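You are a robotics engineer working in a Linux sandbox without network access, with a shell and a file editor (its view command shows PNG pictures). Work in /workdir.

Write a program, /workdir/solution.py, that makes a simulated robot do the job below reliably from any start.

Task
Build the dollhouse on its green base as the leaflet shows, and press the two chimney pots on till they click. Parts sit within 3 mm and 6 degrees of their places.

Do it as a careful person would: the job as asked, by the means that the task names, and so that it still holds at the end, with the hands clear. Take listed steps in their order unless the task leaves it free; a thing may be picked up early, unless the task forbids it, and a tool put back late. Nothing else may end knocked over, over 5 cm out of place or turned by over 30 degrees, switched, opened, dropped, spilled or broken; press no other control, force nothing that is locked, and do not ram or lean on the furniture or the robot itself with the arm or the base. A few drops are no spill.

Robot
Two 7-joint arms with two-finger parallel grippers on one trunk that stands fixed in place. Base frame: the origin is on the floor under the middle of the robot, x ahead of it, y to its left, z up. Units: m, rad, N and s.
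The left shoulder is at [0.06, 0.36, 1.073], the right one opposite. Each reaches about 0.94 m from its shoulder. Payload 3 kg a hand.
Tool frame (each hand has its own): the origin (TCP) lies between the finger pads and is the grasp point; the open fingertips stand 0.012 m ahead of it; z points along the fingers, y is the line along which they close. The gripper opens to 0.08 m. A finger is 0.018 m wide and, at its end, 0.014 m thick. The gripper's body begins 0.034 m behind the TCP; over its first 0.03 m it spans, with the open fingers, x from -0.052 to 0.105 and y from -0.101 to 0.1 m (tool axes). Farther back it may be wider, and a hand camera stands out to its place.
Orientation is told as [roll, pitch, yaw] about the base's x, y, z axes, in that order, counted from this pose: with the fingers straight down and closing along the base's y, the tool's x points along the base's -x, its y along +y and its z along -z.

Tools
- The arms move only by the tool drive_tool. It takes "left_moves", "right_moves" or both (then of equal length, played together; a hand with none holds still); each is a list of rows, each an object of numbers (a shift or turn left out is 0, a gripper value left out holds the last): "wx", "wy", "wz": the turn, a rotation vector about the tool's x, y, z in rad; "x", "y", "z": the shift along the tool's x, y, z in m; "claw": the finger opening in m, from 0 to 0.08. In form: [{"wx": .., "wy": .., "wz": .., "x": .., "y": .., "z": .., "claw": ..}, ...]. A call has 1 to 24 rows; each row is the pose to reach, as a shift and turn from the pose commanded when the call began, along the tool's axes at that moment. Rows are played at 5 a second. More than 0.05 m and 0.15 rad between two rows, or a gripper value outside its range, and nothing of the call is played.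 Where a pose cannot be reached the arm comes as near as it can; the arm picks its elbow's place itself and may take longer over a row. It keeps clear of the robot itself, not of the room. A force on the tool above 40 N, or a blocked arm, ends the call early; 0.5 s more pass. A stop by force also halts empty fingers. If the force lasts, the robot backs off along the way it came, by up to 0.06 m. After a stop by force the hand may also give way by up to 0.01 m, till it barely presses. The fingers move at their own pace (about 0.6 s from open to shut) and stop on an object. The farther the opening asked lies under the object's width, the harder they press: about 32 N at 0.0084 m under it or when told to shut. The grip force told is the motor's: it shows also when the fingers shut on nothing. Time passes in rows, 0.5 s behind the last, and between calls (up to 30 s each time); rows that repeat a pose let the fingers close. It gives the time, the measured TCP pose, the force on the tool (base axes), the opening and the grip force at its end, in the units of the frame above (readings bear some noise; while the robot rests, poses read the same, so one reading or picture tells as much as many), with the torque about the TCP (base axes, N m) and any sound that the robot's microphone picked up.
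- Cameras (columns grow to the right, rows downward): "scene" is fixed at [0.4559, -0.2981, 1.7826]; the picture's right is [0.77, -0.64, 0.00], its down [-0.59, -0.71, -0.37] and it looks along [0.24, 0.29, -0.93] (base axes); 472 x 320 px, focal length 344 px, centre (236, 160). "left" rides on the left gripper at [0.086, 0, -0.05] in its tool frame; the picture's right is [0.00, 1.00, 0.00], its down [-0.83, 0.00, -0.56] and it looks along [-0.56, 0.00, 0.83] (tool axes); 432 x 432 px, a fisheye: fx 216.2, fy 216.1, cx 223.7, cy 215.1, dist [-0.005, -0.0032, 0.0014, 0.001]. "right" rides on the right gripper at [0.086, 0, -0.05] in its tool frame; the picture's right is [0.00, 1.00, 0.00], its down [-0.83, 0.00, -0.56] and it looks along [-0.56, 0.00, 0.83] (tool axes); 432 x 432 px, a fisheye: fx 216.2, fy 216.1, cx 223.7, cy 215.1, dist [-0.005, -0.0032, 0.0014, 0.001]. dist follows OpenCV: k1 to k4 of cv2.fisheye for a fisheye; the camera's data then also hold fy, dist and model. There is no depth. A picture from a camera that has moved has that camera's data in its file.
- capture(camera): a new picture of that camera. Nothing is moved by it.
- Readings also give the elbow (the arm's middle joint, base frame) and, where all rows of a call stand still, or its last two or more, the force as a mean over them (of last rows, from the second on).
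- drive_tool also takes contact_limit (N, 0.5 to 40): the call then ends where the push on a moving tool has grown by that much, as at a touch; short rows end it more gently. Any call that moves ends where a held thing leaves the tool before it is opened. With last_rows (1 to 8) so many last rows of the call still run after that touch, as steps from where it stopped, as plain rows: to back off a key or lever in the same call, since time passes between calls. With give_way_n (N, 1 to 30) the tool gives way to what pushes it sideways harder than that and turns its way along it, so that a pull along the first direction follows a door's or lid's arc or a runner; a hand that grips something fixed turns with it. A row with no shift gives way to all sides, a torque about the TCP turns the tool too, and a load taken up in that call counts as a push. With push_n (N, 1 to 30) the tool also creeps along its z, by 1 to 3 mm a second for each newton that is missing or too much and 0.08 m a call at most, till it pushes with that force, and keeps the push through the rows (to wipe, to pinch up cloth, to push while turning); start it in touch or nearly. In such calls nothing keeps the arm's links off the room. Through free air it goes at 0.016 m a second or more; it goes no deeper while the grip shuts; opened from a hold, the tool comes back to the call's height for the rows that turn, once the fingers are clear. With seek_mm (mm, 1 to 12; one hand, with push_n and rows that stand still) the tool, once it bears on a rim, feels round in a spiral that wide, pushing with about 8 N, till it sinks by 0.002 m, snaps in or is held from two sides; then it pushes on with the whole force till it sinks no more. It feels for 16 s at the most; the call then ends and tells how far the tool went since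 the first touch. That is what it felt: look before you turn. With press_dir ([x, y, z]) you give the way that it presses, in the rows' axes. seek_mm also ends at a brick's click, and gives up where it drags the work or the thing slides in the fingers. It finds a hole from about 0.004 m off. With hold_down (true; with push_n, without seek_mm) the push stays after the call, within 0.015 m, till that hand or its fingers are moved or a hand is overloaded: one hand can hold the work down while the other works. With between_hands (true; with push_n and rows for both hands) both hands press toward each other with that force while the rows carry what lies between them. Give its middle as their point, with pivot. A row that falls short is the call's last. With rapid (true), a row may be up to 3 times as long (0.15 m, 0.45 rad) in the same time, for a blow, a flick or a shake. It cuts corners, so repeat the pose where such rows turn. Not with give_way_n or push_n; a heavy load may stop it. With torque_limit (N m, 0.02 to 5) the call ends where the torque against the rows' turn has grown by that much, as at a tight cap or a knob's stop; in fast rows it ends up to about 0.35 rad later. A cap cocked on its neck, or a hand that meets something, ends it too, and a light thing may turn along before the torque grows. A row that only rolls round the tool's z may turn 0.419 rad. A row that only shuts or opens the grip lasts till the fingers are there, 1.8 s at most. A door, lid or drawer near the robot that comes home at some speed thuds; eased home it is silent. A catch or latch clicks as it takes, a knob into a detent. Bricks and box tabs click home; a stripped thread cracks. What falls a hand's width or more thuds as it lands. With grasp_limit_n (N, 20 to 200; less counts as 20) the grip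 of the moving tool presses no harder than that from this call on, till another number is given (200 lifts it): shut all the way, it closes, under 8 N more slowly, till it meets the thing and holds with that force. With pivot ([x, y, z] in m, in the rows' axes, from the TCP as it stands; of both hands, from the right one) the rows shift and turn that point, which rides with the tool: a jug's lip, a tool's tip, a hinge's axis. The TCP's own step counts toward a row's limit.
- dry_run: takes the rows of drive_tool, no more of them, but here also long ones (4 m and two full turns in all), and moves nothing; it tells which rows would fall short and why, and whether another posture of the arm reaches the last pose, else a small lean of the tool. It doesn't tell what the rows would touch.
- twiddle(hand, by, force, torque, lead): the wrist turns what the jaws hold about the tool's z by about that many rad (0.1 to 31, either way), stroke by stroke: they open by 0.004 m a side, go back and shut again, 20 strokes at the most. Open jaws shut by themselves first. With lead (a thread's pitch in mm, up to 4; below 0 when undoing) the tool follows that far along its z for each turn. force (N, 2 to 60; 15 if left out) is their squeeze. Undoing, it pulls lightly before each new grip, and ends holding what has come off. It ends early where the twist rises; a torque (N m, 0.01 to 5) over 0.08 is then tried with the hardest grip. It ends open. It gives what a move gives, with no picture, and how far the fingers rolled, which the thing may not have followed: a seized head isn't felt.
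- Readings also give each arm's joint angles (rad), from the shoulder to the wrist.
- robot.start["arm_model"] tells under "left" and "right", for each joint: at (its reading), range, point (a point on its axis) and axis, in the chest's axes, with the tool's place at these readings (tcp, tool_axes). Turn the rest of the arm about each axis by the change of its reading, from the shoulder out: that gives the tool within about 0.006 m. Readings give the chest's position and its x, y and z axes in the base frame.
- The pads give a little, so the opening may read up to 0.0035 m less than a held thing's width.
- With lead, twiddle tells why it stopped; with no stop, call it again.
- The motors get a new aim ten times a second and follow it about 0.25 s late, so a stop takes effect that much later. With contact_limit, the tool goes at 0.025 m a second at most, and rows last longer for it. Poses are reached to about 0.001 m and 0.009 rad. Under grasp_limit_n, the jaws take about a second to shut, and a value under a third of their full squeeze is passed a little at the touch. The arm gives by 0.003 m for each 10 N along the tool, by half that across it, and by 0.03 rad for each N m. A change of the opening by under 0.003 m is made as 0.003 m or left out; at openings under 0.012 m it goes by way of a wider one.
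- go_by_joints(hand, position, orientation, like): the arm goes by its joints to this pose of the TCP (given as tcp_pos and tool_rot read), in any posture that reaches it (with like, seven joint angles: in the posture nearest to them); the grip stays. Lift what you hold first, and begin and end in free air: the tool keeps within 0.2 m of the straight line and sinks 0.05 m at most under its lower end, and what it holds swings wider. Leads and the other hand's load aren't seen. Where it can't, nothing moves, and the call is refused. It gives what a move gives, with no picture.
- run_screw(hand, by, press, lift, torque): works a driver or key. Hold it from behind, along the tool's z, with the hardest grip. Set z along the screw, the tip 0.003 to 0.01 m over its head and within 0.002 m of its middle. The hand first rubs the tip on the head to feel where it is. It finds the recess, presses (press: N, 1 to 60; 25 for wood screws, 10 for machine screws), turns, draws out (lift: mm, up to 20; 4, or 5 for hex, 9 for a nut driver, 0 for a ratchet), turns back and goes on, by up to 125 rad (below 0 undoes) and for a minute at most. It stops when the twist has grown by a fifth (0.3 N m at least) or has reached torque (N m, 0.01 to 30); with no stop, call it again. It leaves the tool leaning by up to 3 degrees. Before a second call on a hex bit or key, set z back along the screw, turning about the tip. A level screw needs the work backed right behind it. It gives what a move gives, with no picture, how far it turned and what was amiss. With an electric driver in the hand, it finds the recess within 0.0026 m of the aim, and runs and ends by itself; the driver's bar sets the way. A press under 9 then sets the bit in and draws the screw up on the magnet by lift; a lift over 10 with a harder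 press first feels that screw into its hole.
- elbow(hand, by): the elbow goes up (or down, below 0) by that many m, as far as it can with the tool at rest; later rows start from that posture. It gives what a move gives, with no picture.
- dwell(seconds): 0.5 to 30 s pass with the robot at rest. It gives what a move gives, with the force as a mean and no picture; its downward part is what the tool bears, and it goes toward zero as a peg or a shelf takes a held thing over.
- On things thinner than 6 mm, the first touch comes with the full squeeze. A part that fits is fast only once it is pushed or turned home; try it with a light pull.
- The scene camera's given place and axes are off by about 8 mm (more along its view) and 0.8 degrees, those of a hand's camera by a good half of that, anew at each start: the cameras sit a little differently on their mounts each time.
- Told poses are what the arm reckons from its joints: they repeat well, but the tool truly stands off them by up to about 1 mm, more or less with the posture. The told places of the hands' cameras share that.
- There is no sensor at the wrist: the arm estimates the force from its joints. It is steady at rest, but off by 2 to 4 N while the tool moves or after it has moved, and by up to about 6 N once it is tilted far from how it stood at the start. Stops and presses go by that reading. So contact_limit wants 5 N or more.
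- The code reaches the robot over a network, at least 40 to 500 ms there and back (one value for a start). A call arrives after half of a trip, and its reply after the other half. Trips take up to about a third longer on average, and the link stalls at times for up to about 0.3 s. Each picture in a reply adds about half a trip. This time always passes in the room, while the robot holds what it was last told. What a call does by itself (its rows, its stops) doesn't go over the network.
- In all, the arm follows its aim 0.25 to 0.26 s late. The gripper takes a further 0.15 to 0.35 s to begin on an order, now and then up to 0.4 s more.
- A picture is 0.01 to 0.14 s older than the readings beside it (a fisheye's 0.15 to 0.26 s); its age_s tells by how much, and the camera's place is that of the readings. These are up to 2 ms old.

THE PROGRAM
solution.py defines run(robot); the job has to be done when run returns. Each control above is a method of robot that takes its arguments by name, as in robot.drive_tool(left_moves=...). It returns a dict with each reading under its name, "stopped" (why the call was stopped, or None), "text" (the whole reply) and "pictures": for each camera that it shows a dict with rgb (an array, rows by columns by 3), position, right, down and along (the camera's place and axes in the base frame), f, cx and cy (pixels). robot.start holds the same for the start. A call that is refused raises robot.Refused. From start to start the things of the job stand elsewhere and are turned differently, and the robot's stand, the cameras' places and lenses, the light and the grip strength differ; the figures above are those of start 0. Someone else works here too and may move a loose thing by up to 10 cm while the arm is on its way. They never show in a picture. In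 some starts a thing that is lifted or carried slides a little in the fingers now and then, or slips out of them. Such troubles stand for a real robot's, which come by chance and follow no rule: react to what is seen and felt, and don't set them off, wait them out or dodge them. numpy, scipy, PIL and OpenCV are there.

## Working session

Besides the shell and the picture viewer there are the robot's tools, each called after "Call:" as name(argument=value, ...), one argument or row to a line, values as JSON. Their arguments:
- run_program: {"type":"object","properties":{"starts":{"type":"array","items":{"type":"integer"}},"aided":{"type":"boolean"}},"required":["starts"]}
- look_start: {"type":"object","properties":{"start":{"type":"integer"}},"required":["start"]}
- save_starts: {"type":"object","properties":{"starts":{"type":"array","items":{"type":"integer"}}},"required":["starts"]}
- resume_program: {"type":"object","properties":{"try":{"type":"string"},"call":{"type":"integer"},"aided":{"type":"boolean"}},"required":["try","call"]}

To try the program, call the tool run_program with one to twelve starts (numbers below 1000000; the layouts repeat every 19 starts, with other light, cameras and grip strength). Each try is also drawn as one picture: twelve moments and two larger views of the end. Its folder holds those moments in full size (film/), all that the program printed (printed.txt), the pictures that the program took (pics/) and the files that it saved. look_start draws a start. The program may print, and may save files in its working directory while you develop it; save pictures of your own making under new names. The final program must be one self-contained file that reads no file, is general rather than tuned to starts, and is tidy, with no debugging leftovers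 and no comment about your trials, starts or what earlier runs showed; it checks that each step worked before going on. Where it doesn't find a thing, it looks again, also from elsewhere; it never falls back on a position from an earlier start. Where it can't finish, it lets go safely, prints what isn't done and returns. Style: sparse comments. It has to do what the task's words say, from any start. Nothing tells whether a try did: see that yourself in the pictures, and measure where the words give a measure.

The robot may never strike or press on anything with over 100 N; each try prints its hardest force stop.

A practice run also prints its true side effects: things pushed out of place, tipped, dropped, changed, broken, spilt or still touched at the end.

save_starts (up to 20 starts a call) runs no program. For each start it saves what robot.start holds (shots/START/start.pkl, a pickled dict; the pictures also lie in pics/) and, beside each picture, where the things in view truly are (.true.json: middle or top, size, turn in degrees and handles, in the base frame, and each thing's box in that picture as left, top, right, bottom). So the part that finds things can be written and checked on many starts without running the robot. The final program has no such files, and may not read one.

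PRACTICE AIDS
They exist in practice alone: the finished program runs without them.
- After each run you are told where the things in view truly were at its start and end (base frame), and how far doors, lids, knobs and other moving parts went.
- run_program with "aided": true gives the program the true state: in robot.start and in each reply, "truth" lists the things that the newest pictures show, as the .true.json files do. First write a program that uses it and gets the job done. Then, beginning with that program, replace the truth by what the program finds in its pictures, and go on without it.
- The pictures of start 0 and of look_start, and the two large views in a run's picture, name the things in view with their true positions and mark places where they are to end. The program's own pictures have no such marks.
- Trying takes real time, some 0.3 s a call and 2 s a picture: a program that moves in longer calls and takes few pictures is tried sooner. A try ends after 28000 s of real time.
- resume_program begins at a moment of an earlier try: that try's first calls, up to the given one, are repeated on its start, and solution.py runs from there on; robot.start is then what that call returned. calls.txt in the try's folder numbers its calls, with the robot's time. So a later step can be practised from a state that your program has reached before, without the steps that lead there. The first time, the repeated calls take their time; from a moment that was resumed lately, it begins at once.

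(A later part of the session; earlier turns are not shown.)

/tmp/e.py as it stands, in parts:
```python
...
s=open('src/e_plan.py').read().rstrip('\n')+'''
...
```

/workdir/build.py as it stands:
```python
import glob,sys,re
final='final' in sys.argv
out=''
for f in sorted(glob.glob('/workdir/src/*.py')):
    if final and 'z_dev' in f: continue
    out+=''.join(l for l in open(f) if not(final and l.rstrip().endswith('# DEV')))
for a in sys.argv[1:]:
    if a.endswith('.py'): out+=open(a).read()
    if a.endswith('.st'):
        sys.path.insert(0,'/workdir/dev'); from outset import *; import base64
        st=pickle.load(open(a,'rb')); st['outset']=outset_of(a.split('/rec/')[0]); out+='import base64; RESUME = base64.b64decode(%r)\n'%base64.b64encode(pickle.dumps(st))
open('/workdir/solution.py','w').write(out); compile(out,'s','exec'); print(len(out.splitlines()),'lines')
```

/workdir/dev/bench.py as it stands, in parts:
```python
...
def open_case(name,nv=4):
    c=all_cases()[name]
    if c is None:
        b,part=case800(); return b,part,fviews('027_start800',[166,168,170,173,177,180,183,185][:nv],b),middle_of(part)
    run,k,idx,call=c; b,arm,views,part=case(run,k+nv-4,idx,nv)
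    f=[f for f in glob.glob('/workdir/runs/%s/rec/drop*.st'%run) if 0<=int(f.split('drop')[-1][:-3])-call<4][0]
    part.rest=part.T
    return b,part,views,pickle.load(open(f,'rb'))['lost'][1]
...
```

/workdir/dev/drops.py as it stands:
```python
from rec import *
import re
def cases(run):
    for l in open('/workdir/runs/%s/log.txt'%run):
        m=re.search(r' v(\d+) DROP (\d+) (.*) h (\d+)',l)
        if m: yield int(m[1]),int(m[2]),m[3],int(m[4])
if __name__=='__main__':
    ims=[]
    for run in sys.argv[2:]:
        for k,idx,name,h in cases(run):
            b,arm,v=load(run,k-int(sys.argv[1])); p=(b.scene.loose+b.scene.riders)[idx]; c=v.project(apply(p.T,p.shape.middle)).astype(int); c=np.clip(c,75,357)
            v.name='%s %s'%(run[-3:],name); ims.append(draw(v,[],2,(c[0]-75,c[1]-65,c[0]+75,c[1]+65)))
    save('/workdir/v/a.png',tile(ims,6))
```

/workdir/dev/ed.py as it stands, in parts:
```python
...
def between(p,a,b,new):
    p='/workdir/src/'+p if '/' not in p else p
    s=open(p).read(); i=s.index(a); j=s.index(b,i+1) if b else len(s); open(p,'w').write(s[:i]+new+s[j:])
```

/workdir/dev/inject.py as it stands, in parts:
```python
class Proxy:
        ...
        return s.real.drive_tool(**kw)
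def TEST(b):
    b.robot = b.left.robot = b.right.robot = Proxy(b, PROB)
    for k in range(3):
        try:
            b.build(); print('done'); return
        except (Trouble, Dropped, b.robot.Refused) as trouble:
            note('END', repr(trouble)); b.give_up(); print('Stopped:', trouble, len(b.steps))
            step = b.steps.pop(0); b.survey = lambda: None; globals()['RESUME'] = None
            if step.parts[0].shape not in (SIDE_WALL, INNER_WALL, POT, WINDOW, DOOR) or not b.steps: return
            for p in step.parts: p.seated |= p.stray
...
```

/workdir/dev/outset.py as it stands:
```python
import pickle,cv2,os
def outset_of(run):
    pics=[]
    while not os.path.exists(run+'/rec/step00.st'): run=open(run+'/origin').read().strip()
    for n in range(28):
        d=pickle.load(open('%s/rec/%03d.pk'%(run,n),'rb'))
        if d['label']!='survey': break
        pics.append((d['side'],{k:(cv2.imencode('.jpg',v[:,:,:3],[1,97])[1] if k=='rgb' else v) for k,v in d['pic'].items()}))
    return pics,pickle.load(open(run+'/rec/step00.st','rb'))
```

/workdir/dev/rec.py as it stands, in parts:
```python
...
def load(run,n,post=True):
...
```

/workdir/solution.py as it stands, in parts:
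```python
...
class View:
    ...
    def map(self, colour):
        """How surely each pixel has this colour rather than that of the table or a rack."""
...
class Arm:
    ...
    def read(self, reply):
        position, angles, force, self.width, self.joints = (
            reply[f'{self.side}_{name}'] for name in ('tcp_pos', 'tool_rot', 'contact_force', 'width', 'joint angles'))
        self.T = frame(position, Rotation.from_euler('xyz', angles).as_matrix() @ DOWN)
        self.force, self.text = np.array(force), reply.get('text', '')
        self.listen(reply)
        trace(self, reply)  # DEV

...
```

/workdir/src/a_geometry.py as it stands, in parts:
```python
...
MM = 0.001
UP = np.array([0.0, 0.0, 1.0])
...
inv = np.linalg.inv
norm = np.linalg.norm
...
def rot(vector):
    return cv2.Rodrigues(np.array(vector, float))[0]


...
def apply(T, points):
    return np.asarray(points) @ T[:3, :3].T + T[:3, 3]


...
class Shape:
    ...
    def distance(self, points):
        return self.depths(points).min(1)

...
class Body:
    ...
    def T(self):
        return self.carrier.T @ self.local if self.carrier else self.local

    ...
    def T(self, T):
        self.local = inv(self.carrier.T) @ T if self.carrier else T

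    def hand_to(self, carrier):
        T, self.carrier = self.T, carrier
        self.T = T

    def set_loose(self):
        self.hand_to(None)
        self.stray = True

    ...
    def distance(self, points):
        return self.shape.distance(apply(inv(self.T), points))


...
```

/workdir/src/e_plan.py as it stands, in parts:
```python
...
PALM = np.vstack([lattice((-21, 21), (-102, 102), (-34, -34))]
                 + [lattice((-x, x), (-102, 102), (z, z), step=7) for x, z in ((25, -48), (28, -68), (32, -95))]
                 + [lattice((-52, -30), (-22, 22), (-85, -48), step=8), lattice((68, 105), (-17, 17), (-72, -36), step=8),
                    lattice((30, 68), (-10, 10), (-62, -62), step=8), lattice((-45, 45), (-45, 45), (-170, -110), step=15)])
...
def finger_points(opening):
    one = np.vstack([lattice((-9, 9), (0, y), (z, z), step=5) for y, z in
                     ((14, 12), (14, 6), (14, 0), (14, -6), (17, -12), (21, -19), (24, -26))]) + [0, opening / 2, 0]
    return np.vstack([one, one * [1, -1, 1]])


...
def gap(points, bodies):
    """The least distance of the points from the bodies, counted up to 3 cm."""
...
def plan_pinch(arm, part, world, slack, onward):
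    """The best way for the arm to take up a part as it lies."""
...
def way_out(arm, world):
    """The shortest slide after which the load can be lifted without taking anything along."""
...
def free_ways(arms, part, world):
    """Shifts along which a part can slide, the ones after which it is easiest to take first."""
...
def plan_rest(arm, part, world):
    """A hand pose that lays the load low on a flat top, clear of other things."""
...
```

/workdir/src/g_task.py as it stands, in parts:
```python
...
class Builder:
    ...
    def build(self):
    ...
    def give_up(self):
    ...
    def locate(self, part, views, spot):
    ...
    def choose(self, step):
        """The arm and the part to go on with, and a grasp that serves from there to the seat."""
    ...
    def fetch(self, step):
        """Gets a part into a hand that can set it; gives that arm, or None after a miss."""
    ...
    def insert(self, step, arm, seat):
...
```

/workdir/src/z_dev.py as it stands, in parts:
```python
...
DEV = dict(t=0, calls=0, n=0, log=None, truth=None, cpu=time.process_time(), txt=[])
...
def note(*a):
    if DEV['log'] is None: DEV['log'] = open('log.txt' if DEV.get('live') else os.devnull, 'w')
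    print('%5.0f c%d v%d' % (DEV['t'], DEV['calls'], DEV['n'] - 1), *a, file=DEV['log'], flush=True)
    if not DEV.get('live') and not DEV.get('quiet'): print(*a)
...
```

```bash
cd /workdir/dev; cat lib.py | head -40; cat fin.py; cat stray.py | head -40
```

```text
import pickle,glob,os,sys,time
_src=''.join(open(f).read() for f in sorted(glob.glob('/workdir/src/*.py')))
exec(compile(_src,'src','exec'))
np.set_printoptions(precision=2,suppress=True,linewidth=170)
class FA:
    def __init__(s): s.mount_error=np.zeros(6); s.tint=np.zeros(3)
FINGERS=lambda w: Shape([Solid('other',[(x,s*(w/2+y),z) for x in(-11,11) for y,z in((-1,14),(16,14),(27,-25),(27,-36),(-1,-36))]) for s in(-1,1)])
def loadv(f,arm):
    d=pickle.load(open(f,'rb')); v=View(d['pic'],arm); v.name=os.path.basename(f)[:-4]; v.truth=d.get('truth')
    v.hand=Body('hand',FINGERS(d.get('w',0.08)*1e3),v.told@inv(MOUNT)); return v
def save(p,im): cv2.imwrite(p,np.ascontiguousarray(im[:,:,::-1]))
def tile(ims,cols):
    h=max(i.shape[0] for i in ims); w=max(i.shape[1] for i in ims)
    M=np.zeros((h*((len(ims)+cols-1)//cols),w*cols,3),np.uint8)
    for k,i in enumerate(ims): M[k//cols*h:k//cols*h+i.shape[0],k%cols*w:k%cols*w+i.shape[1]]=i
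    return M
def draw(v,edges,s=2,crop=None,found=False):
    im=cv2.resize(v.rgb.astype(np.uint8),None,fx=s,fy=s,interpolation=cv2.INTER_CUBIC)
    for e in edges:
        if e.view is not v: continue
        px,gap,b=e.match(0.8)
        for p,g,bb,a in zip(px,gap,b,e.across):
            q=((p+0.5)*s-0.5)*16
            cv2.circle(im,tuple(int(x) for x in q.round()),12,(0,255,255) if bb>0.5 else (255,0,255),-1,cv2.LINE_AA,4)
    if crop is not None: im=im[max(0,crop[1])*s:crop[3]*s,max(0,crop[0])*s:crop[2]*s]
    im=im.copy(); cv2.putText(im,getattr(v,'name',''),(3,14),0,0.5,(255,255,0)); return im
def around(v,body,pad=12):
    p=v.project(apply(body.T,body.shape.corners)); return [int(x) for x in np.r_[p.min(0)-pad,p.max(0)+pad]]
def ortho(v,o,ex,ey,w,h,res=0.0002,grid=0.01):
    a,b=np.meshgrid((np.arange(int(round(w/res)))+.5)*res,(np.arange(int(round(h/res)))+.5)*res)
    uv=v.project(np.array(o)+a[...,None]*np.array(ex)+b[...,None]*np.array(ey)).astype(np.float32)
    im=cv2.remap(v.rgb.astype(np.uint8),uv,None,cv2.INTER_CUBIC)
    if grid:
        n=int(round(grid/res))
        for dx in (-1,0):
            for dy in (-1,0): im[n+dx::n,n+dy::n]=(0,255,255)
    return im
def from_truth(truth):
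    out=[]
    for t in truth:
from plan_t import *
import lib,json
from outset import outset_of
def fviews(run,nums,b,side='left',w=0.08):
    out=[]
    for n in nums:
        f='/workdir/runs/%s/pics/%03d_%s'%(run,n,side); p=json.load(open(f+'.json')); p['rgb']=cv2.imread(f+'.png')[:,:,::-1].copy()
        v=View(p,getattr(b,side)); v.hand=Body('hand',hand_shape(w),v.told@inv(MOUNT)); v.name=str(n); out.append(v)
    return out
def case800():
    b=Builder(FR()); lib._restore(b,pickle.load(open('/workdir/runs/028_start800/rec/step05.st','rb'))); lib._outset(b,*outset_of('/workdir/runs/028_start800'))
    part=b.scene.side_walls[1]; part.hand_to(None); part.rest=part.T; part.stray=True
    return b,part
if __name__=='__main__':
    lib.DEV['quiet']=False
    b,part=case800(); V=fviews('027_start800',[166,168,170,173],b); spot=middle_of(part)[:2]
    t=time.time(); print(track_down(part,V,b.scene,spot),time.time()-t)
    V+=fviews('027_start800',[177,180,183,185],b); print(track_down(part,V,b.scene,spot))
    pickle.dump(part.T,open('/tmp/p800.pk','wb'))
    ims=[]
    for v in V[::2]+fviews('027_start800',[188,190],b,w=0.024):
        E=[e for e in (Edges(v,x,b.scene.world) for x in b.scene.side_walls+b.scene.inner_walls) if len(e.local)]
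        for e in E: e.scan(4)
        c=np.clip(v.project(middle_of(part)).astype(int),80,352); ims.append(draw(v,E,3,(c[0]-80,c[1]-70,c[0]+80,c[1]+70)))
    save('/workdir/v/a.png',tile(ims,3))
from drops import *
import lib
lib.DEV['quiet']=True
def case(run,k,idx,nv=4):
    b,arm,v=load(run,k); views=[]
    for n in range(k-nv+1,k+1):
        _,a,v=load(run,n); v.arm=arm; views.append(v)
    from outset import outset_of; lib._outset(b,*outset_of('/workdir/runs/'+run))
    return b,arm,views,(b.scene.loose+b.scene.riders)[idx]
def overlay(b,part,views,W,s=2):
    ims=[]
    for v in views:
        e=Edges(v,part,W); E=[e]*bool(len(e.local))
        for e in E: e.scan(4)
        c=np.clip(v.project(apply(part.T,part.shape.middle)).astype(int),70,362); ims.append(draw(v,E,s,(c[0]-70,c[1]-60,c[0]+70,c[1]+60)))
    return ims
if __name__=='__main__':
    ims=[]
    for a in sys.argv[1:]:
        run,_,which=a.partition(':')
        for j,(k,idx,name,h) in enumerate(cases(run)):
            if which and str(j) not in which: continue
            b,arm,views,part=case(run,k,idx); home=part.T; t=time.time()
            W=[x for x in b.scene.world if x is not part]
            sh=track_down(part,views,W,apply(part.T,part.shape.middle)[:2]); W=W+[part]
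            print(run[-3:],j,name,'%.2f'%sh,'mid',apply(part.T,part.shape.middle).round(3).tolist(),'up',part.T[2,:3].round(2),'moved %.0f'%(misfit(part,home)*1e3),'%.0fs'%(time.time()-t),flush=True)
            for v in views: v.name='%s %d %.2f'%(run[-3:],j,sh)
            ims+=overlay(b,part,views[1::2],W)
    save('/workdir/v/a.png',tile(ims,6))
```

```bash
cd /workdir/dev; cat > smoke.py <<'EOF'
from bench import *
def hold_it(b,arm,part,plan):
    arm.T=part.T@plan.grasp.pose; arm.hold.local=np.eye(4); part.carrier,part.local=arm.hold,inv(plan.grasp.pose)
    arm.load,arm.grasp,arm.width=part,plan.grasp,plan.grasp.width
for name in sys.argv[1:]:
    b,part,views,spot=open_case(name); lib.DEV['quiet']=True
    t=time.time(); ok=b.locate(part,views,spot); print(name,part.name,ok,'%.0fs'%(time.time()-t),[x.name for x in b.scene.world if x.stray],b.shaken,flush=True)
    if not ok: continue
    step=b.steps[0]; log=[]
    def pick(arm,p,plan):
        t=time.time(); p.rest=p.T; hold_it(b,arm,p,plan); w=way_out(arm,b.scene.world); t1=time.time()
        log.append('pick %s %s c%.1f w%.0f way %s %.1fs'%(p.name,arm.side,plan.cost,plan.grasp.width*1e3,(w*1e3).round(),t1-t))
        g=plan_rest(arm,p,b.scene.world); log.append('rest %s %.1fs'%(None if g is None else (g[:3,3].round(3),g[:3,2].round(2)),time.time()-t1)); return True
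    def ho(g,tk,plan):
        log.append('HO %.1f'%plan.cost); p=g.load; T=p.T; g.load=None; p.hand_to(None); hold_it(b,tk,p,plan); return True
    b.pick,b.hand_over=pick,ho; b.drag=lambda p:(log.append('drag'),True)[1]
    t=time.time()
    try: b.fetch(step)
    except Trouble as e: log.append('FAIL %s'%e)
    print('   ',' > '.join(log),'%.0fs'%(time.time()-t),flush=True)
EOF
(OMP_NUM_THREADS=1 python smoke.py 800:0 708:31 708:137 709:50 710:35 > o1.txt 2>&1 &) ; OMP_NUM_THREADS=1 python smoke.py 708:162 709:197 710:57 711:48 711:94; sleep 20; cat o1.txt
```

```text
708:162 roof True 32s ['roof'] True
    pick roof right c0.5 w60 way [0. 0. 0.] 0.1s > rest (array([0.65, 0.22, 0.8 ]), array([ 0.34, -0.  , -0.94])) 2.0s 2s
709:197 chimney pot True 15s ['side wall', 'chimney pot'] True
    pick chimney pot right c23.4 w16 way [ 10. -17.   0.] 2.1s > rest (array([ 0.65, -0.13,  0.74]), array([-0.,  0., -1.])) 0.6s > HO 9.9 14s
710:57 side wall True 25s ['side wall'] True
    pick side wall left c43.7 w70 way [-9. -5.  0.] 2.1s > rest (array([0.63, 0.06, 0.76]), array([ 0.  , -0.5 , -0.87])) 0.8s > HO 10.2 > HO 8.9 27s
711:48 side wall True 26s ['side wall'] True
    pick side wall left c0.7 w8 way [0. 0. 0.] 2.1s > rest (array([ 0.65, -0.01,  0.82]), array([-0.  ,  0.34, -0.94])) 0.6s 3s
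711:94 side wall True 29s ['side wall'] True
    pick side wall left c4.9 w8 way [-45. -78.   0.] 2.2s > rest (array([ 0.64, -0.12,  0.79]), array([ 0.57, -0.  , -0.82])) 0.7s 3s
800:0 side wall True 27s ['side wall', 'side wall'] False
    pick side wall left c29.2 w8 way [0. 0. 0.] 0.1s > rest (array([0.62, 0.04, 0.83]), array([ 0.  , -0.71, -0.71])) 0.5s > HO 11.2 11s
708:31 door True 40s ['door'] True
    pick door left c30.9 w64 way [0. 0. 0.] 0.1s > rest (array([0.65, 0.  , 0.76]), array([ 0.,  0., -1.])) 0.6s > HO 19.0 > HO 15.2 13s
708:137 side wall True 28s ['side wall'] True
    pick side wall left c10.0 w8 way [-90.  -0.   0.] 1.8s > rest (array([ 0.67, -0.12,  0.79]), array([ 0.57, -0.  , -0.82])) 0.8s 3s
709:50 side wall True 27s ['side wall', 'inner wall'] True
    pick side wall left c40.6 w8 way [ 78. -45.   0.] 1.9s > rest (array([0.65, 0.03, 0.83]), array([-0.  , -0.71, -0.71])) 0.5s > HO 12.8 21s
```

```bash
cd /workdir/dev; cat bshow.py; python bshow.py a 711:94 708:137 709:50 709:197 710:57
```

```text
from bench import *
tag=sys.argv[1]; ims=[]; nv=[0,2]
for name in sys.argv[2:]:
    if name.startswith('v='): nv=eval(name[2:]); continue
    b,part,views,spot=open_case(name); ok,Ts,T,out=pickle.load(open('/tmp/bench/%s_%s.pk'%(tag,name),'rb')); al=b.scene.loose+b.scene.riders
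    moved=[x for x,t in zip(al,Ts) if x is part or not np.allclose(x.T,t,atol=2e-3)]
    for x,t in zip(al,Ts): x.T=t
    for k in nv:
        v=views[k]; E=[e for e in (Edges(v,x,b.scene.world) for x in moved if ok or x is not part) if len(e.local)]
        for e in E: e.scan(4)
        r=75 if ok and part.shape.radius<0.08 else 112; c=np.clip(v.project(middle_of(part) if ok else spot).astype(int),r,432-r); v.name=name
        ims.append(cv2.resize(draw(v,E,2,(c[0]-r,c[1]-r,c[0]+r,c[1]+r)),(300,300),interpolation=cv2.INTER_AREA))
save('/workdir/v/a.png',tile(ims,min(6,len(ims))))
```

View /workdir/v/a.png

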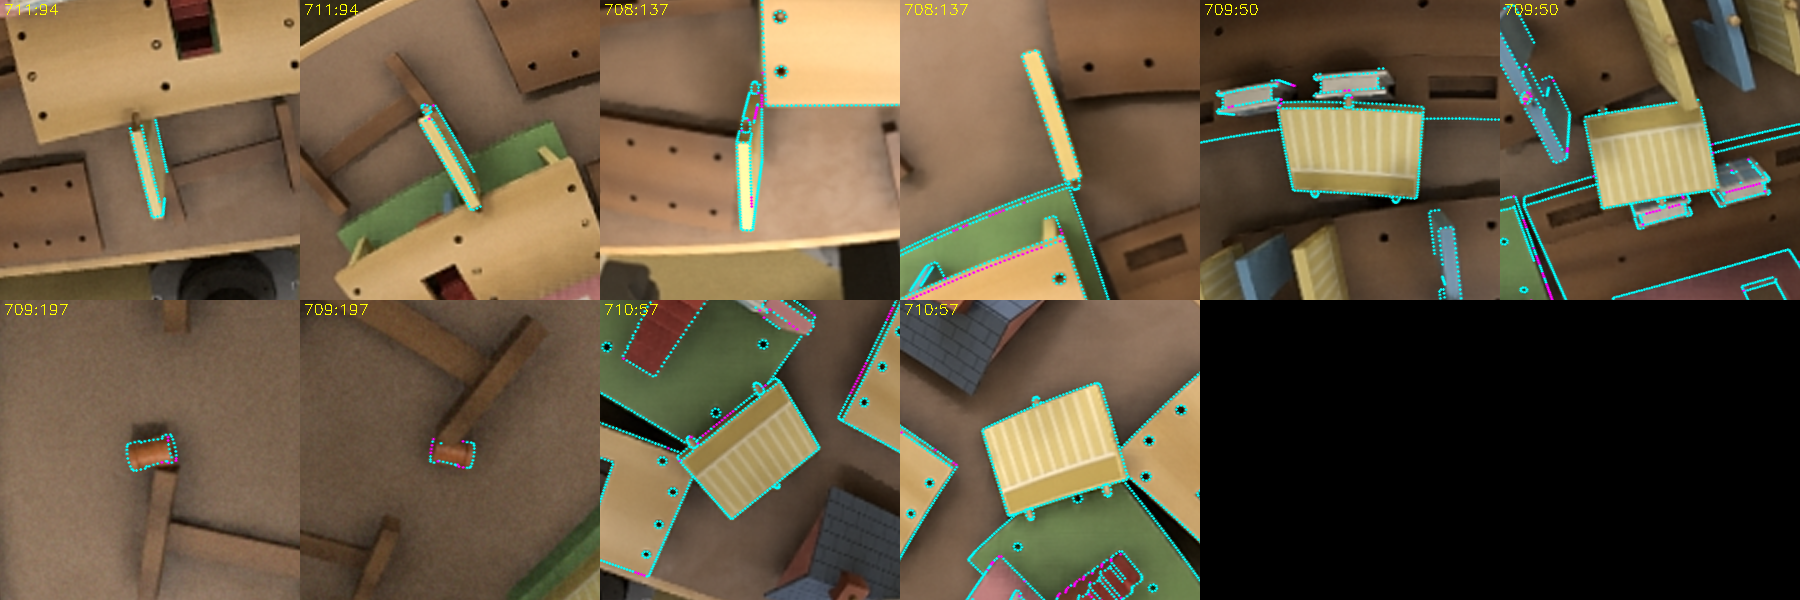

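```bash
cd /workdir; cat dev/ed.py; python - <<'EOF'
import sys; sys.path.insert(0,'/workdir/dev'); from ed import *
between('e_plan.py','def way_out(arm, world):','def free_ways(','''def way_out(arm, world):
    """The shortest slide after which the load can be lifted without taking anything along."""
    part, others = arm.load, [b for b in world if b is not arm.load]
    points = np.vstack([apply(part.T, part.shape.points), apply(arm.T, np.vstack([finger_points(arm.width), PALM[::3]]))])
    points = points[np.min([b.distance(points) for b in others], axis=0) > 0]

    def snag(way):
        path = np.vstack([np.linspace(0, way, int(norm(way) / 0.004) + 1), way + np.outer(np.arange(0, 0.1, 0.004), UP)])
        return -gap((points + path[:, None] + 3 * MM * UP).reshape(-1, 3), others)

    for length in (0, 0.01, 0.02, 0.04, 0.06):
        way = min((rot(k * np.pi / 6 * UP)[0] * length for k in range(12 if length else 1)), key=snag)
        if snag(way) < 2 * MM:
            return way
    return np.zeros(3)


''')
EOF
grep -n "def way_out" -A 22 src/e_plan.py | head -30; cd dev; (OMP_NUM_THREADS=1 python smoke.py 708:137 709:50 710:35 > o1.txt 2>&1 &) ; OMP_NUM_THREADS=1 python smoke.py 709:197 710:57 711:94; sleep 20; cat o1.txt
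```

```text
def sub(p,*pairs):
    p='/workdir/src/'+p if '/' not in p else p
    s=open(p).read()
    for a,b in zip(pairs[::2],pairs[1::2]):
        assert s.count(a)==1,(p,a,s.count(a)); s=s.replace(a,b)
    open(p,'w').write(s)
def between(p,a,b,new):
    p='/workdir/src/'+p if '/' not in p else p
    s=open(p).read(); i=s.index(a); j=s.index(b,i+1) if b else len(s); open(p,'w').write(s[:i]+new+s[j:])
339:def way_out(arm, world):
340-    """The shortest slide after which the load can be lifted without taking anything along."""
341-    part, others = arm.load, [b for b in world if b is not arm.load]
342-    points = np.vstack([apply(part.T, part.shape.points), apply(arm.T, np.vstack([finger_points(arm.width), PALM[::3]]))])
343-    points = points[np.min([b.distance(points) for b in others], axis=0) > 0]
344-
345-    def snag(way):
346-        path = np.vstack([np.linspace(0, way, int(norm(way) / 0.004) + 1), way + np.outer(np.arange(0, 0.1, 0.004), UP)])
347-        return -gap((points + path[:, None] + 3 * MM * UP).reshape(-1, 3), others)
348-
349-    for length in (0, 0.01, 0.02, 0.04, 0.06):
350-        way = min((rot(k * np.pi / 6 * UP)[0] * length for k in range(12 if length else 1)), key=snag)
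351-        if snag(way) < 2 * MM:
352-            return way
353-    return np.zeros(3)
354-
355-
356-def free_ways(arms, part, world):
357-    """Shifts along which a part can slide, the ones after which it is easiest to take first."""
358-    others, points, ways = [b for b in world if b is not part], apply(part.T, part.shape.points), []
359-    tilt = np.tan(np.arccos(min(abs(part.T[2, :3]).max(), 1)))
360-    touching = min(gap(points, others), 0) - 1.5 * MM
361-    for turn, length in itertools.product(np.arange(12) * np.pi / 6, (0.02, 0.04)):
709:197 chimney pot True 16s ['side wall', 'chimney pot'] True
    pick chimney pot right c23.4 w16 way [0. 0. 0.] 0.1s > rest (array([ 0.65, -0.13,  0.74]), array([ 0.,  0., -1.])) 0.7s > HO 9.9 12s
710:57 side wall True 26s ['side wall'] True
    pick side wall left c43.7 w70 way [0. 0. 0.] 0.1s > rest (array([0.63, 0.06, 0.76]), array([-0.  , -0.5 , -0.87])) 0.9s > HO 10.2 > HO 8.9 25s
711:94 side wall True 28s ['side wall'] True
    pick side wall left c4.9 w8 way [0. 0. 0.] 2.2s > rest (array([ 0.64, -0.12,  0.79]), array([ 0.57,  0.  , -0.82])) 0.6s 3s
708:137 side wall True 29s ['side wall'] True
    pick side wall left c10.0 w8 way [0. 0. 0.] 3.4s > rest (array([ 0.67, -0.12,  0.79]), array([ 0.57, -0.  , -0.82])) 1.0s 5s
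709:50 side wall True 29s ['side wall', 'inner wall'] True
    pick side wall left c40.6 w8 way [0. 0. 0.] 2.6s > rest (array([0.65, 0.03, 0.83]), array([-0.  , -0.71, -0.71])) 0.5s > HO 12.8 27s
710:35 door True 28s ['door'] False
```

```bash
cd /workdir/dev; cat > wo.py <<'EOF'
from bench import *
for name in sys.argv[1:]:
    b,part,views,spot=open_case(name); lib.DEV['quiet']=True
    ok,Ts,T,out=pickle.load(open('/tmp/bench/a_%s.pk'%name,'rb')); al=b.scene.loose+b.scene.riders
    for x,t in zip(al,Ts): x.T=t
    part.set_loose(); arm,part,plan=b.choose(b.steps[0])
    if plan.cost>40:
        plan=plan_pinch(arm,part,b.scene.world,0,lambda g:0)
    arm.T=part.T@plan.hold; arm.width=plan.grasp.width; others=[x for x in b.scene.world if x is not part]
    for nm,points in (('part',apply(part.T,part.shape.points)),('hand',apply(arm.T, np.vstack([finger_points(arm.width), PALM[::3]])))):
        points = points[np.min([x.distance(points) for x in others], axis=0) > 0]
        for length in (0,0.02,0.06):
            o=[]
            for k in range(12 if length else 1):
                way=rot(k*np.pi/6*UP)[0]*length
                path = np.vstack([np.linspace(0, way, int(norm(way) / 0.004) + 1), way + np.outer(np.arange(0, 0.1, 0.004), UP)])
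                P=(points + path[:, None] + 3 * MM * UP).reshape(-1, 3); g=[gap(P,[x]) for x in others]; j=np.argmin(g)
                o.append('%s %.1f'%(others[j].name[:6],g[j]*1e3))
            print(name,nm,length,' | '.join(o))
EOF
python wo.py 708:137 711:94 709:50
```

```text
708:137 part 0 base 8.5
708:137 part 0.02 base 3.3 | base -2.6 | base -1.9 | base 6.5 | base 8.6 | base 8.6 | base 8.6 | short  3.2 | short  -4.3 | short  -6.3 | short  -6.3 | short  -1.5
708:137 part 0.06 long r 1.8 | base -8.9 | base -8.9 | base 2.4 | base 8.6 | base 8.6 | base 8.6 | short  -6.4 | short  -6.5 | short  -6.4 | short  -6.4 | short  -5.8
708:137 hand 0 short  14.6
708:137 hand 0.02 short  8.5 | short  14.5 | short  14.6 | short  14.6 | short  14.6 | short  14.6 | short  14.6 | short  14.6 | short  14.6 | short  14.6 | short  10.6 | short  8.5
708:137 hand 0.06 short  8.4 | short  14.5 | short  14.6 | short  14.6 | short  14.6 | short  14.6 | short  14.6 | short  14.6 | short  14.6 | short  14.6 | short  8.4 | short  8.4
711:94 part 0 floor -4.3
711:94 part 0.02 floor -4.4 | floor -4.4 | floor -4.4 | floor -4.3 | floor 0.0 | floor 0.0 | floor 0.0 | floor 0.0 | floor 0.0 | floor -4.4 | floor -4.4 | floor -4.4
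711:94 part 0.06 floor -4.5 | floor -4.3 | floor -4.3 | floor -3.9 | floor 0.0 | floor 0.0 | floor 0.0 | floor 0.0 | floor 0.0 | floor -4.4 | floor -4.5 | floor -4.5
711:94 hand 0 rest 21.7
711:94 hand 0.02 rest 11.0 | rest 11.1 | rest 17.1 | rest 21.7 | rest 21.7 | rest 21.7 | rest 21.7 | rest 21.7 | rest 21.7 | rest 20.4 | rest 15.2 | rest 11.1
711:94 hand 0.06 floor -3.7 | floor -2.7 | rest 11.1 | rest 21.7 | rest 21.7 | rest 21.7 | rest 21.7 | rest 21.7 | rest 21.7 | short  9.5 | rest 11.1 | floor -3.0Traceback (most recent call last):
  File "/workdir/dev/wo.py", line 9, in <module>
    arm.T=part.T@plan.hold; arm.width=plan.grasp.width; others=[x for x in b.scene.world if x is not part]
          ~~~~~~^~~~~~~~~~
ValueError: matmul: Input operand 1 does not have enough dimensions (has 0, gufunc core with signature (n?,k),(k,m?)->(n?,m?) requires 1)
```

```bash
cd /workdir; python - <<'EOF'
import sys; sys.path.insert(0,'/workdir/dev'); from ed import *
between('/workdir/dev/inject.py','def TEST(b):',None,'''def TEST(b):
    b.robot = b.left.robot = b.right.robot = Proxy(b, PROB)
    try:
        b.build(); print('done')
    except (Trouble, Dropped, b.robot.Refused) as trouble:
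        note('END', repr(trouble)); b.give_up(); print('Stopped:', trouble, len(b.steps))
SEED, PROB = 0, {'*': 0.25, 'chimney pot': 0.4}
''')
sub('/workdir/dev/smoke.py','arm.T=part.T@plan.grasp.pose;','arm.T=part.T@plan.hold;')
EOF
python -m pyflakes --version 2>/dev/null; python build.py dev/inject.py; cat dev/brief.sh dev/odd.sh
```

```text
2140 lines
#!/bin/bash
# brief log: one line per step
awk '/####/{printf "\n"; next} /find /{next} /==/{printf "%s %s %s%s L%s r%s:", $2,$3,$5,($6=="lean"?"":substr($6,1,1)),$(NF-2),$NF; next}
/ see /{ for(i=4;i<=NF;i++) if($i ~ /^0\.[0-9][0-9]\//){printf " %s%s",($(i-1)=="held"?"h":($(i-1)=="SLID"?"SLID":"")),substr($i,3,2); if($(i-1)=="SLID") printf "%s %s %s %s %s", $(i+1),$(i+2),$(i+3),$(i+4),$(i+5)}; next}
/ off /{printf " o"; next} / grip /{printf " G%s",$5; next} / height /{printf " H%s",$5; next} / check /{ $1=$2=$3=$4=""; sub(/^ +/,""); printf " C%s",$0; next} / press /{printf " p"; next}
{ $1=$2=$3=""; sub(/^ +/,""); printf " <%s>",substr($0,1,110)}' /workdir/runs/$1/log.txt; echo
#!/bin/bash
for d in /workdir/runs/$1*; do echo "== $(basename $d) steps $(grep -c '####' $d/log.txt)"; grep -E "SLID|STOP|END|DROP|found|TEXT|SHORT|UNWIND|MISS|TOUCH|RECHECK|track|HANDOVER|dry|JOINTS" $d/log.txt | grep -v "heard: snap" | sed -E 's/ see [a-z ]+ [0-9.]+\/[0-9]+ \[[^]]*\]//; s/stopped in //; s/^ *[0-9]+ //; s/  +/ /g; s/ \(1 is at the shoulder\)//' | cut -c1-${2:-170} | head -${3:-12}; done
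```

```bash
cd /workdir; cat > dev/lint.py <<'EOF'
import ast,builtins,dis,sys,types,collections
src=open('/workdir/solution.py').read(); code=compile(src,'s','exec'); g={}; exec(code,g)
used=collections.Counter(); attrs=collections.Counter(); stored=set()
def walk(c):
    for i in dis.get_instructions(c):
        if i.opname in('LOAD_GLOBAL','LOAD_NAME'):
            used[i.argval]+=1
            if i.opname=='LOAD_GLOBAL' and i.argval not in g and not hasattr(builtins,i.argval): print('undefined',i.argval,c.co_name)
        if i.opname in('LOAD_ATTR','LOAD_METHOD'): attrs[i.argval]+=1
        if i.opname=='STORE_ATTR': stored.add(i.argval)
    for k in c.co_consts:
        if isinstance(k,types.CodeType): walk(k)
walk(code)
print('unused globals',[n for n in g if not used[n] and not n.startswith('__')])
meths=[f.name for c in ast.parse(src).body if isinstance(c,ast.ClassDef) for f in c.body if isinstance(f,ast.FunctionDef)]
print('unused methods',[m for m in meths if not attrs[m] and not m.startswith('__')]); print('unused attrs',[a for a in stored if not attrs[a]])
print('long lines',sum(len(l)>130 for l in src.splitlines()),'max',max(map(len,src.splitlines())))
EOF
python build.py final; python dev/lint.py; python build.py dev/inject.py; python dev/lint.py
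```

```text
2002 lines
unused globals ['run']
unused methods []
unused attrs ['doubt']
long lines 3 max 136
2140 lines
unused globals ['run']
unused methods []
unused attrs ['clock', 'doubt']
long lines 17 max 240
```

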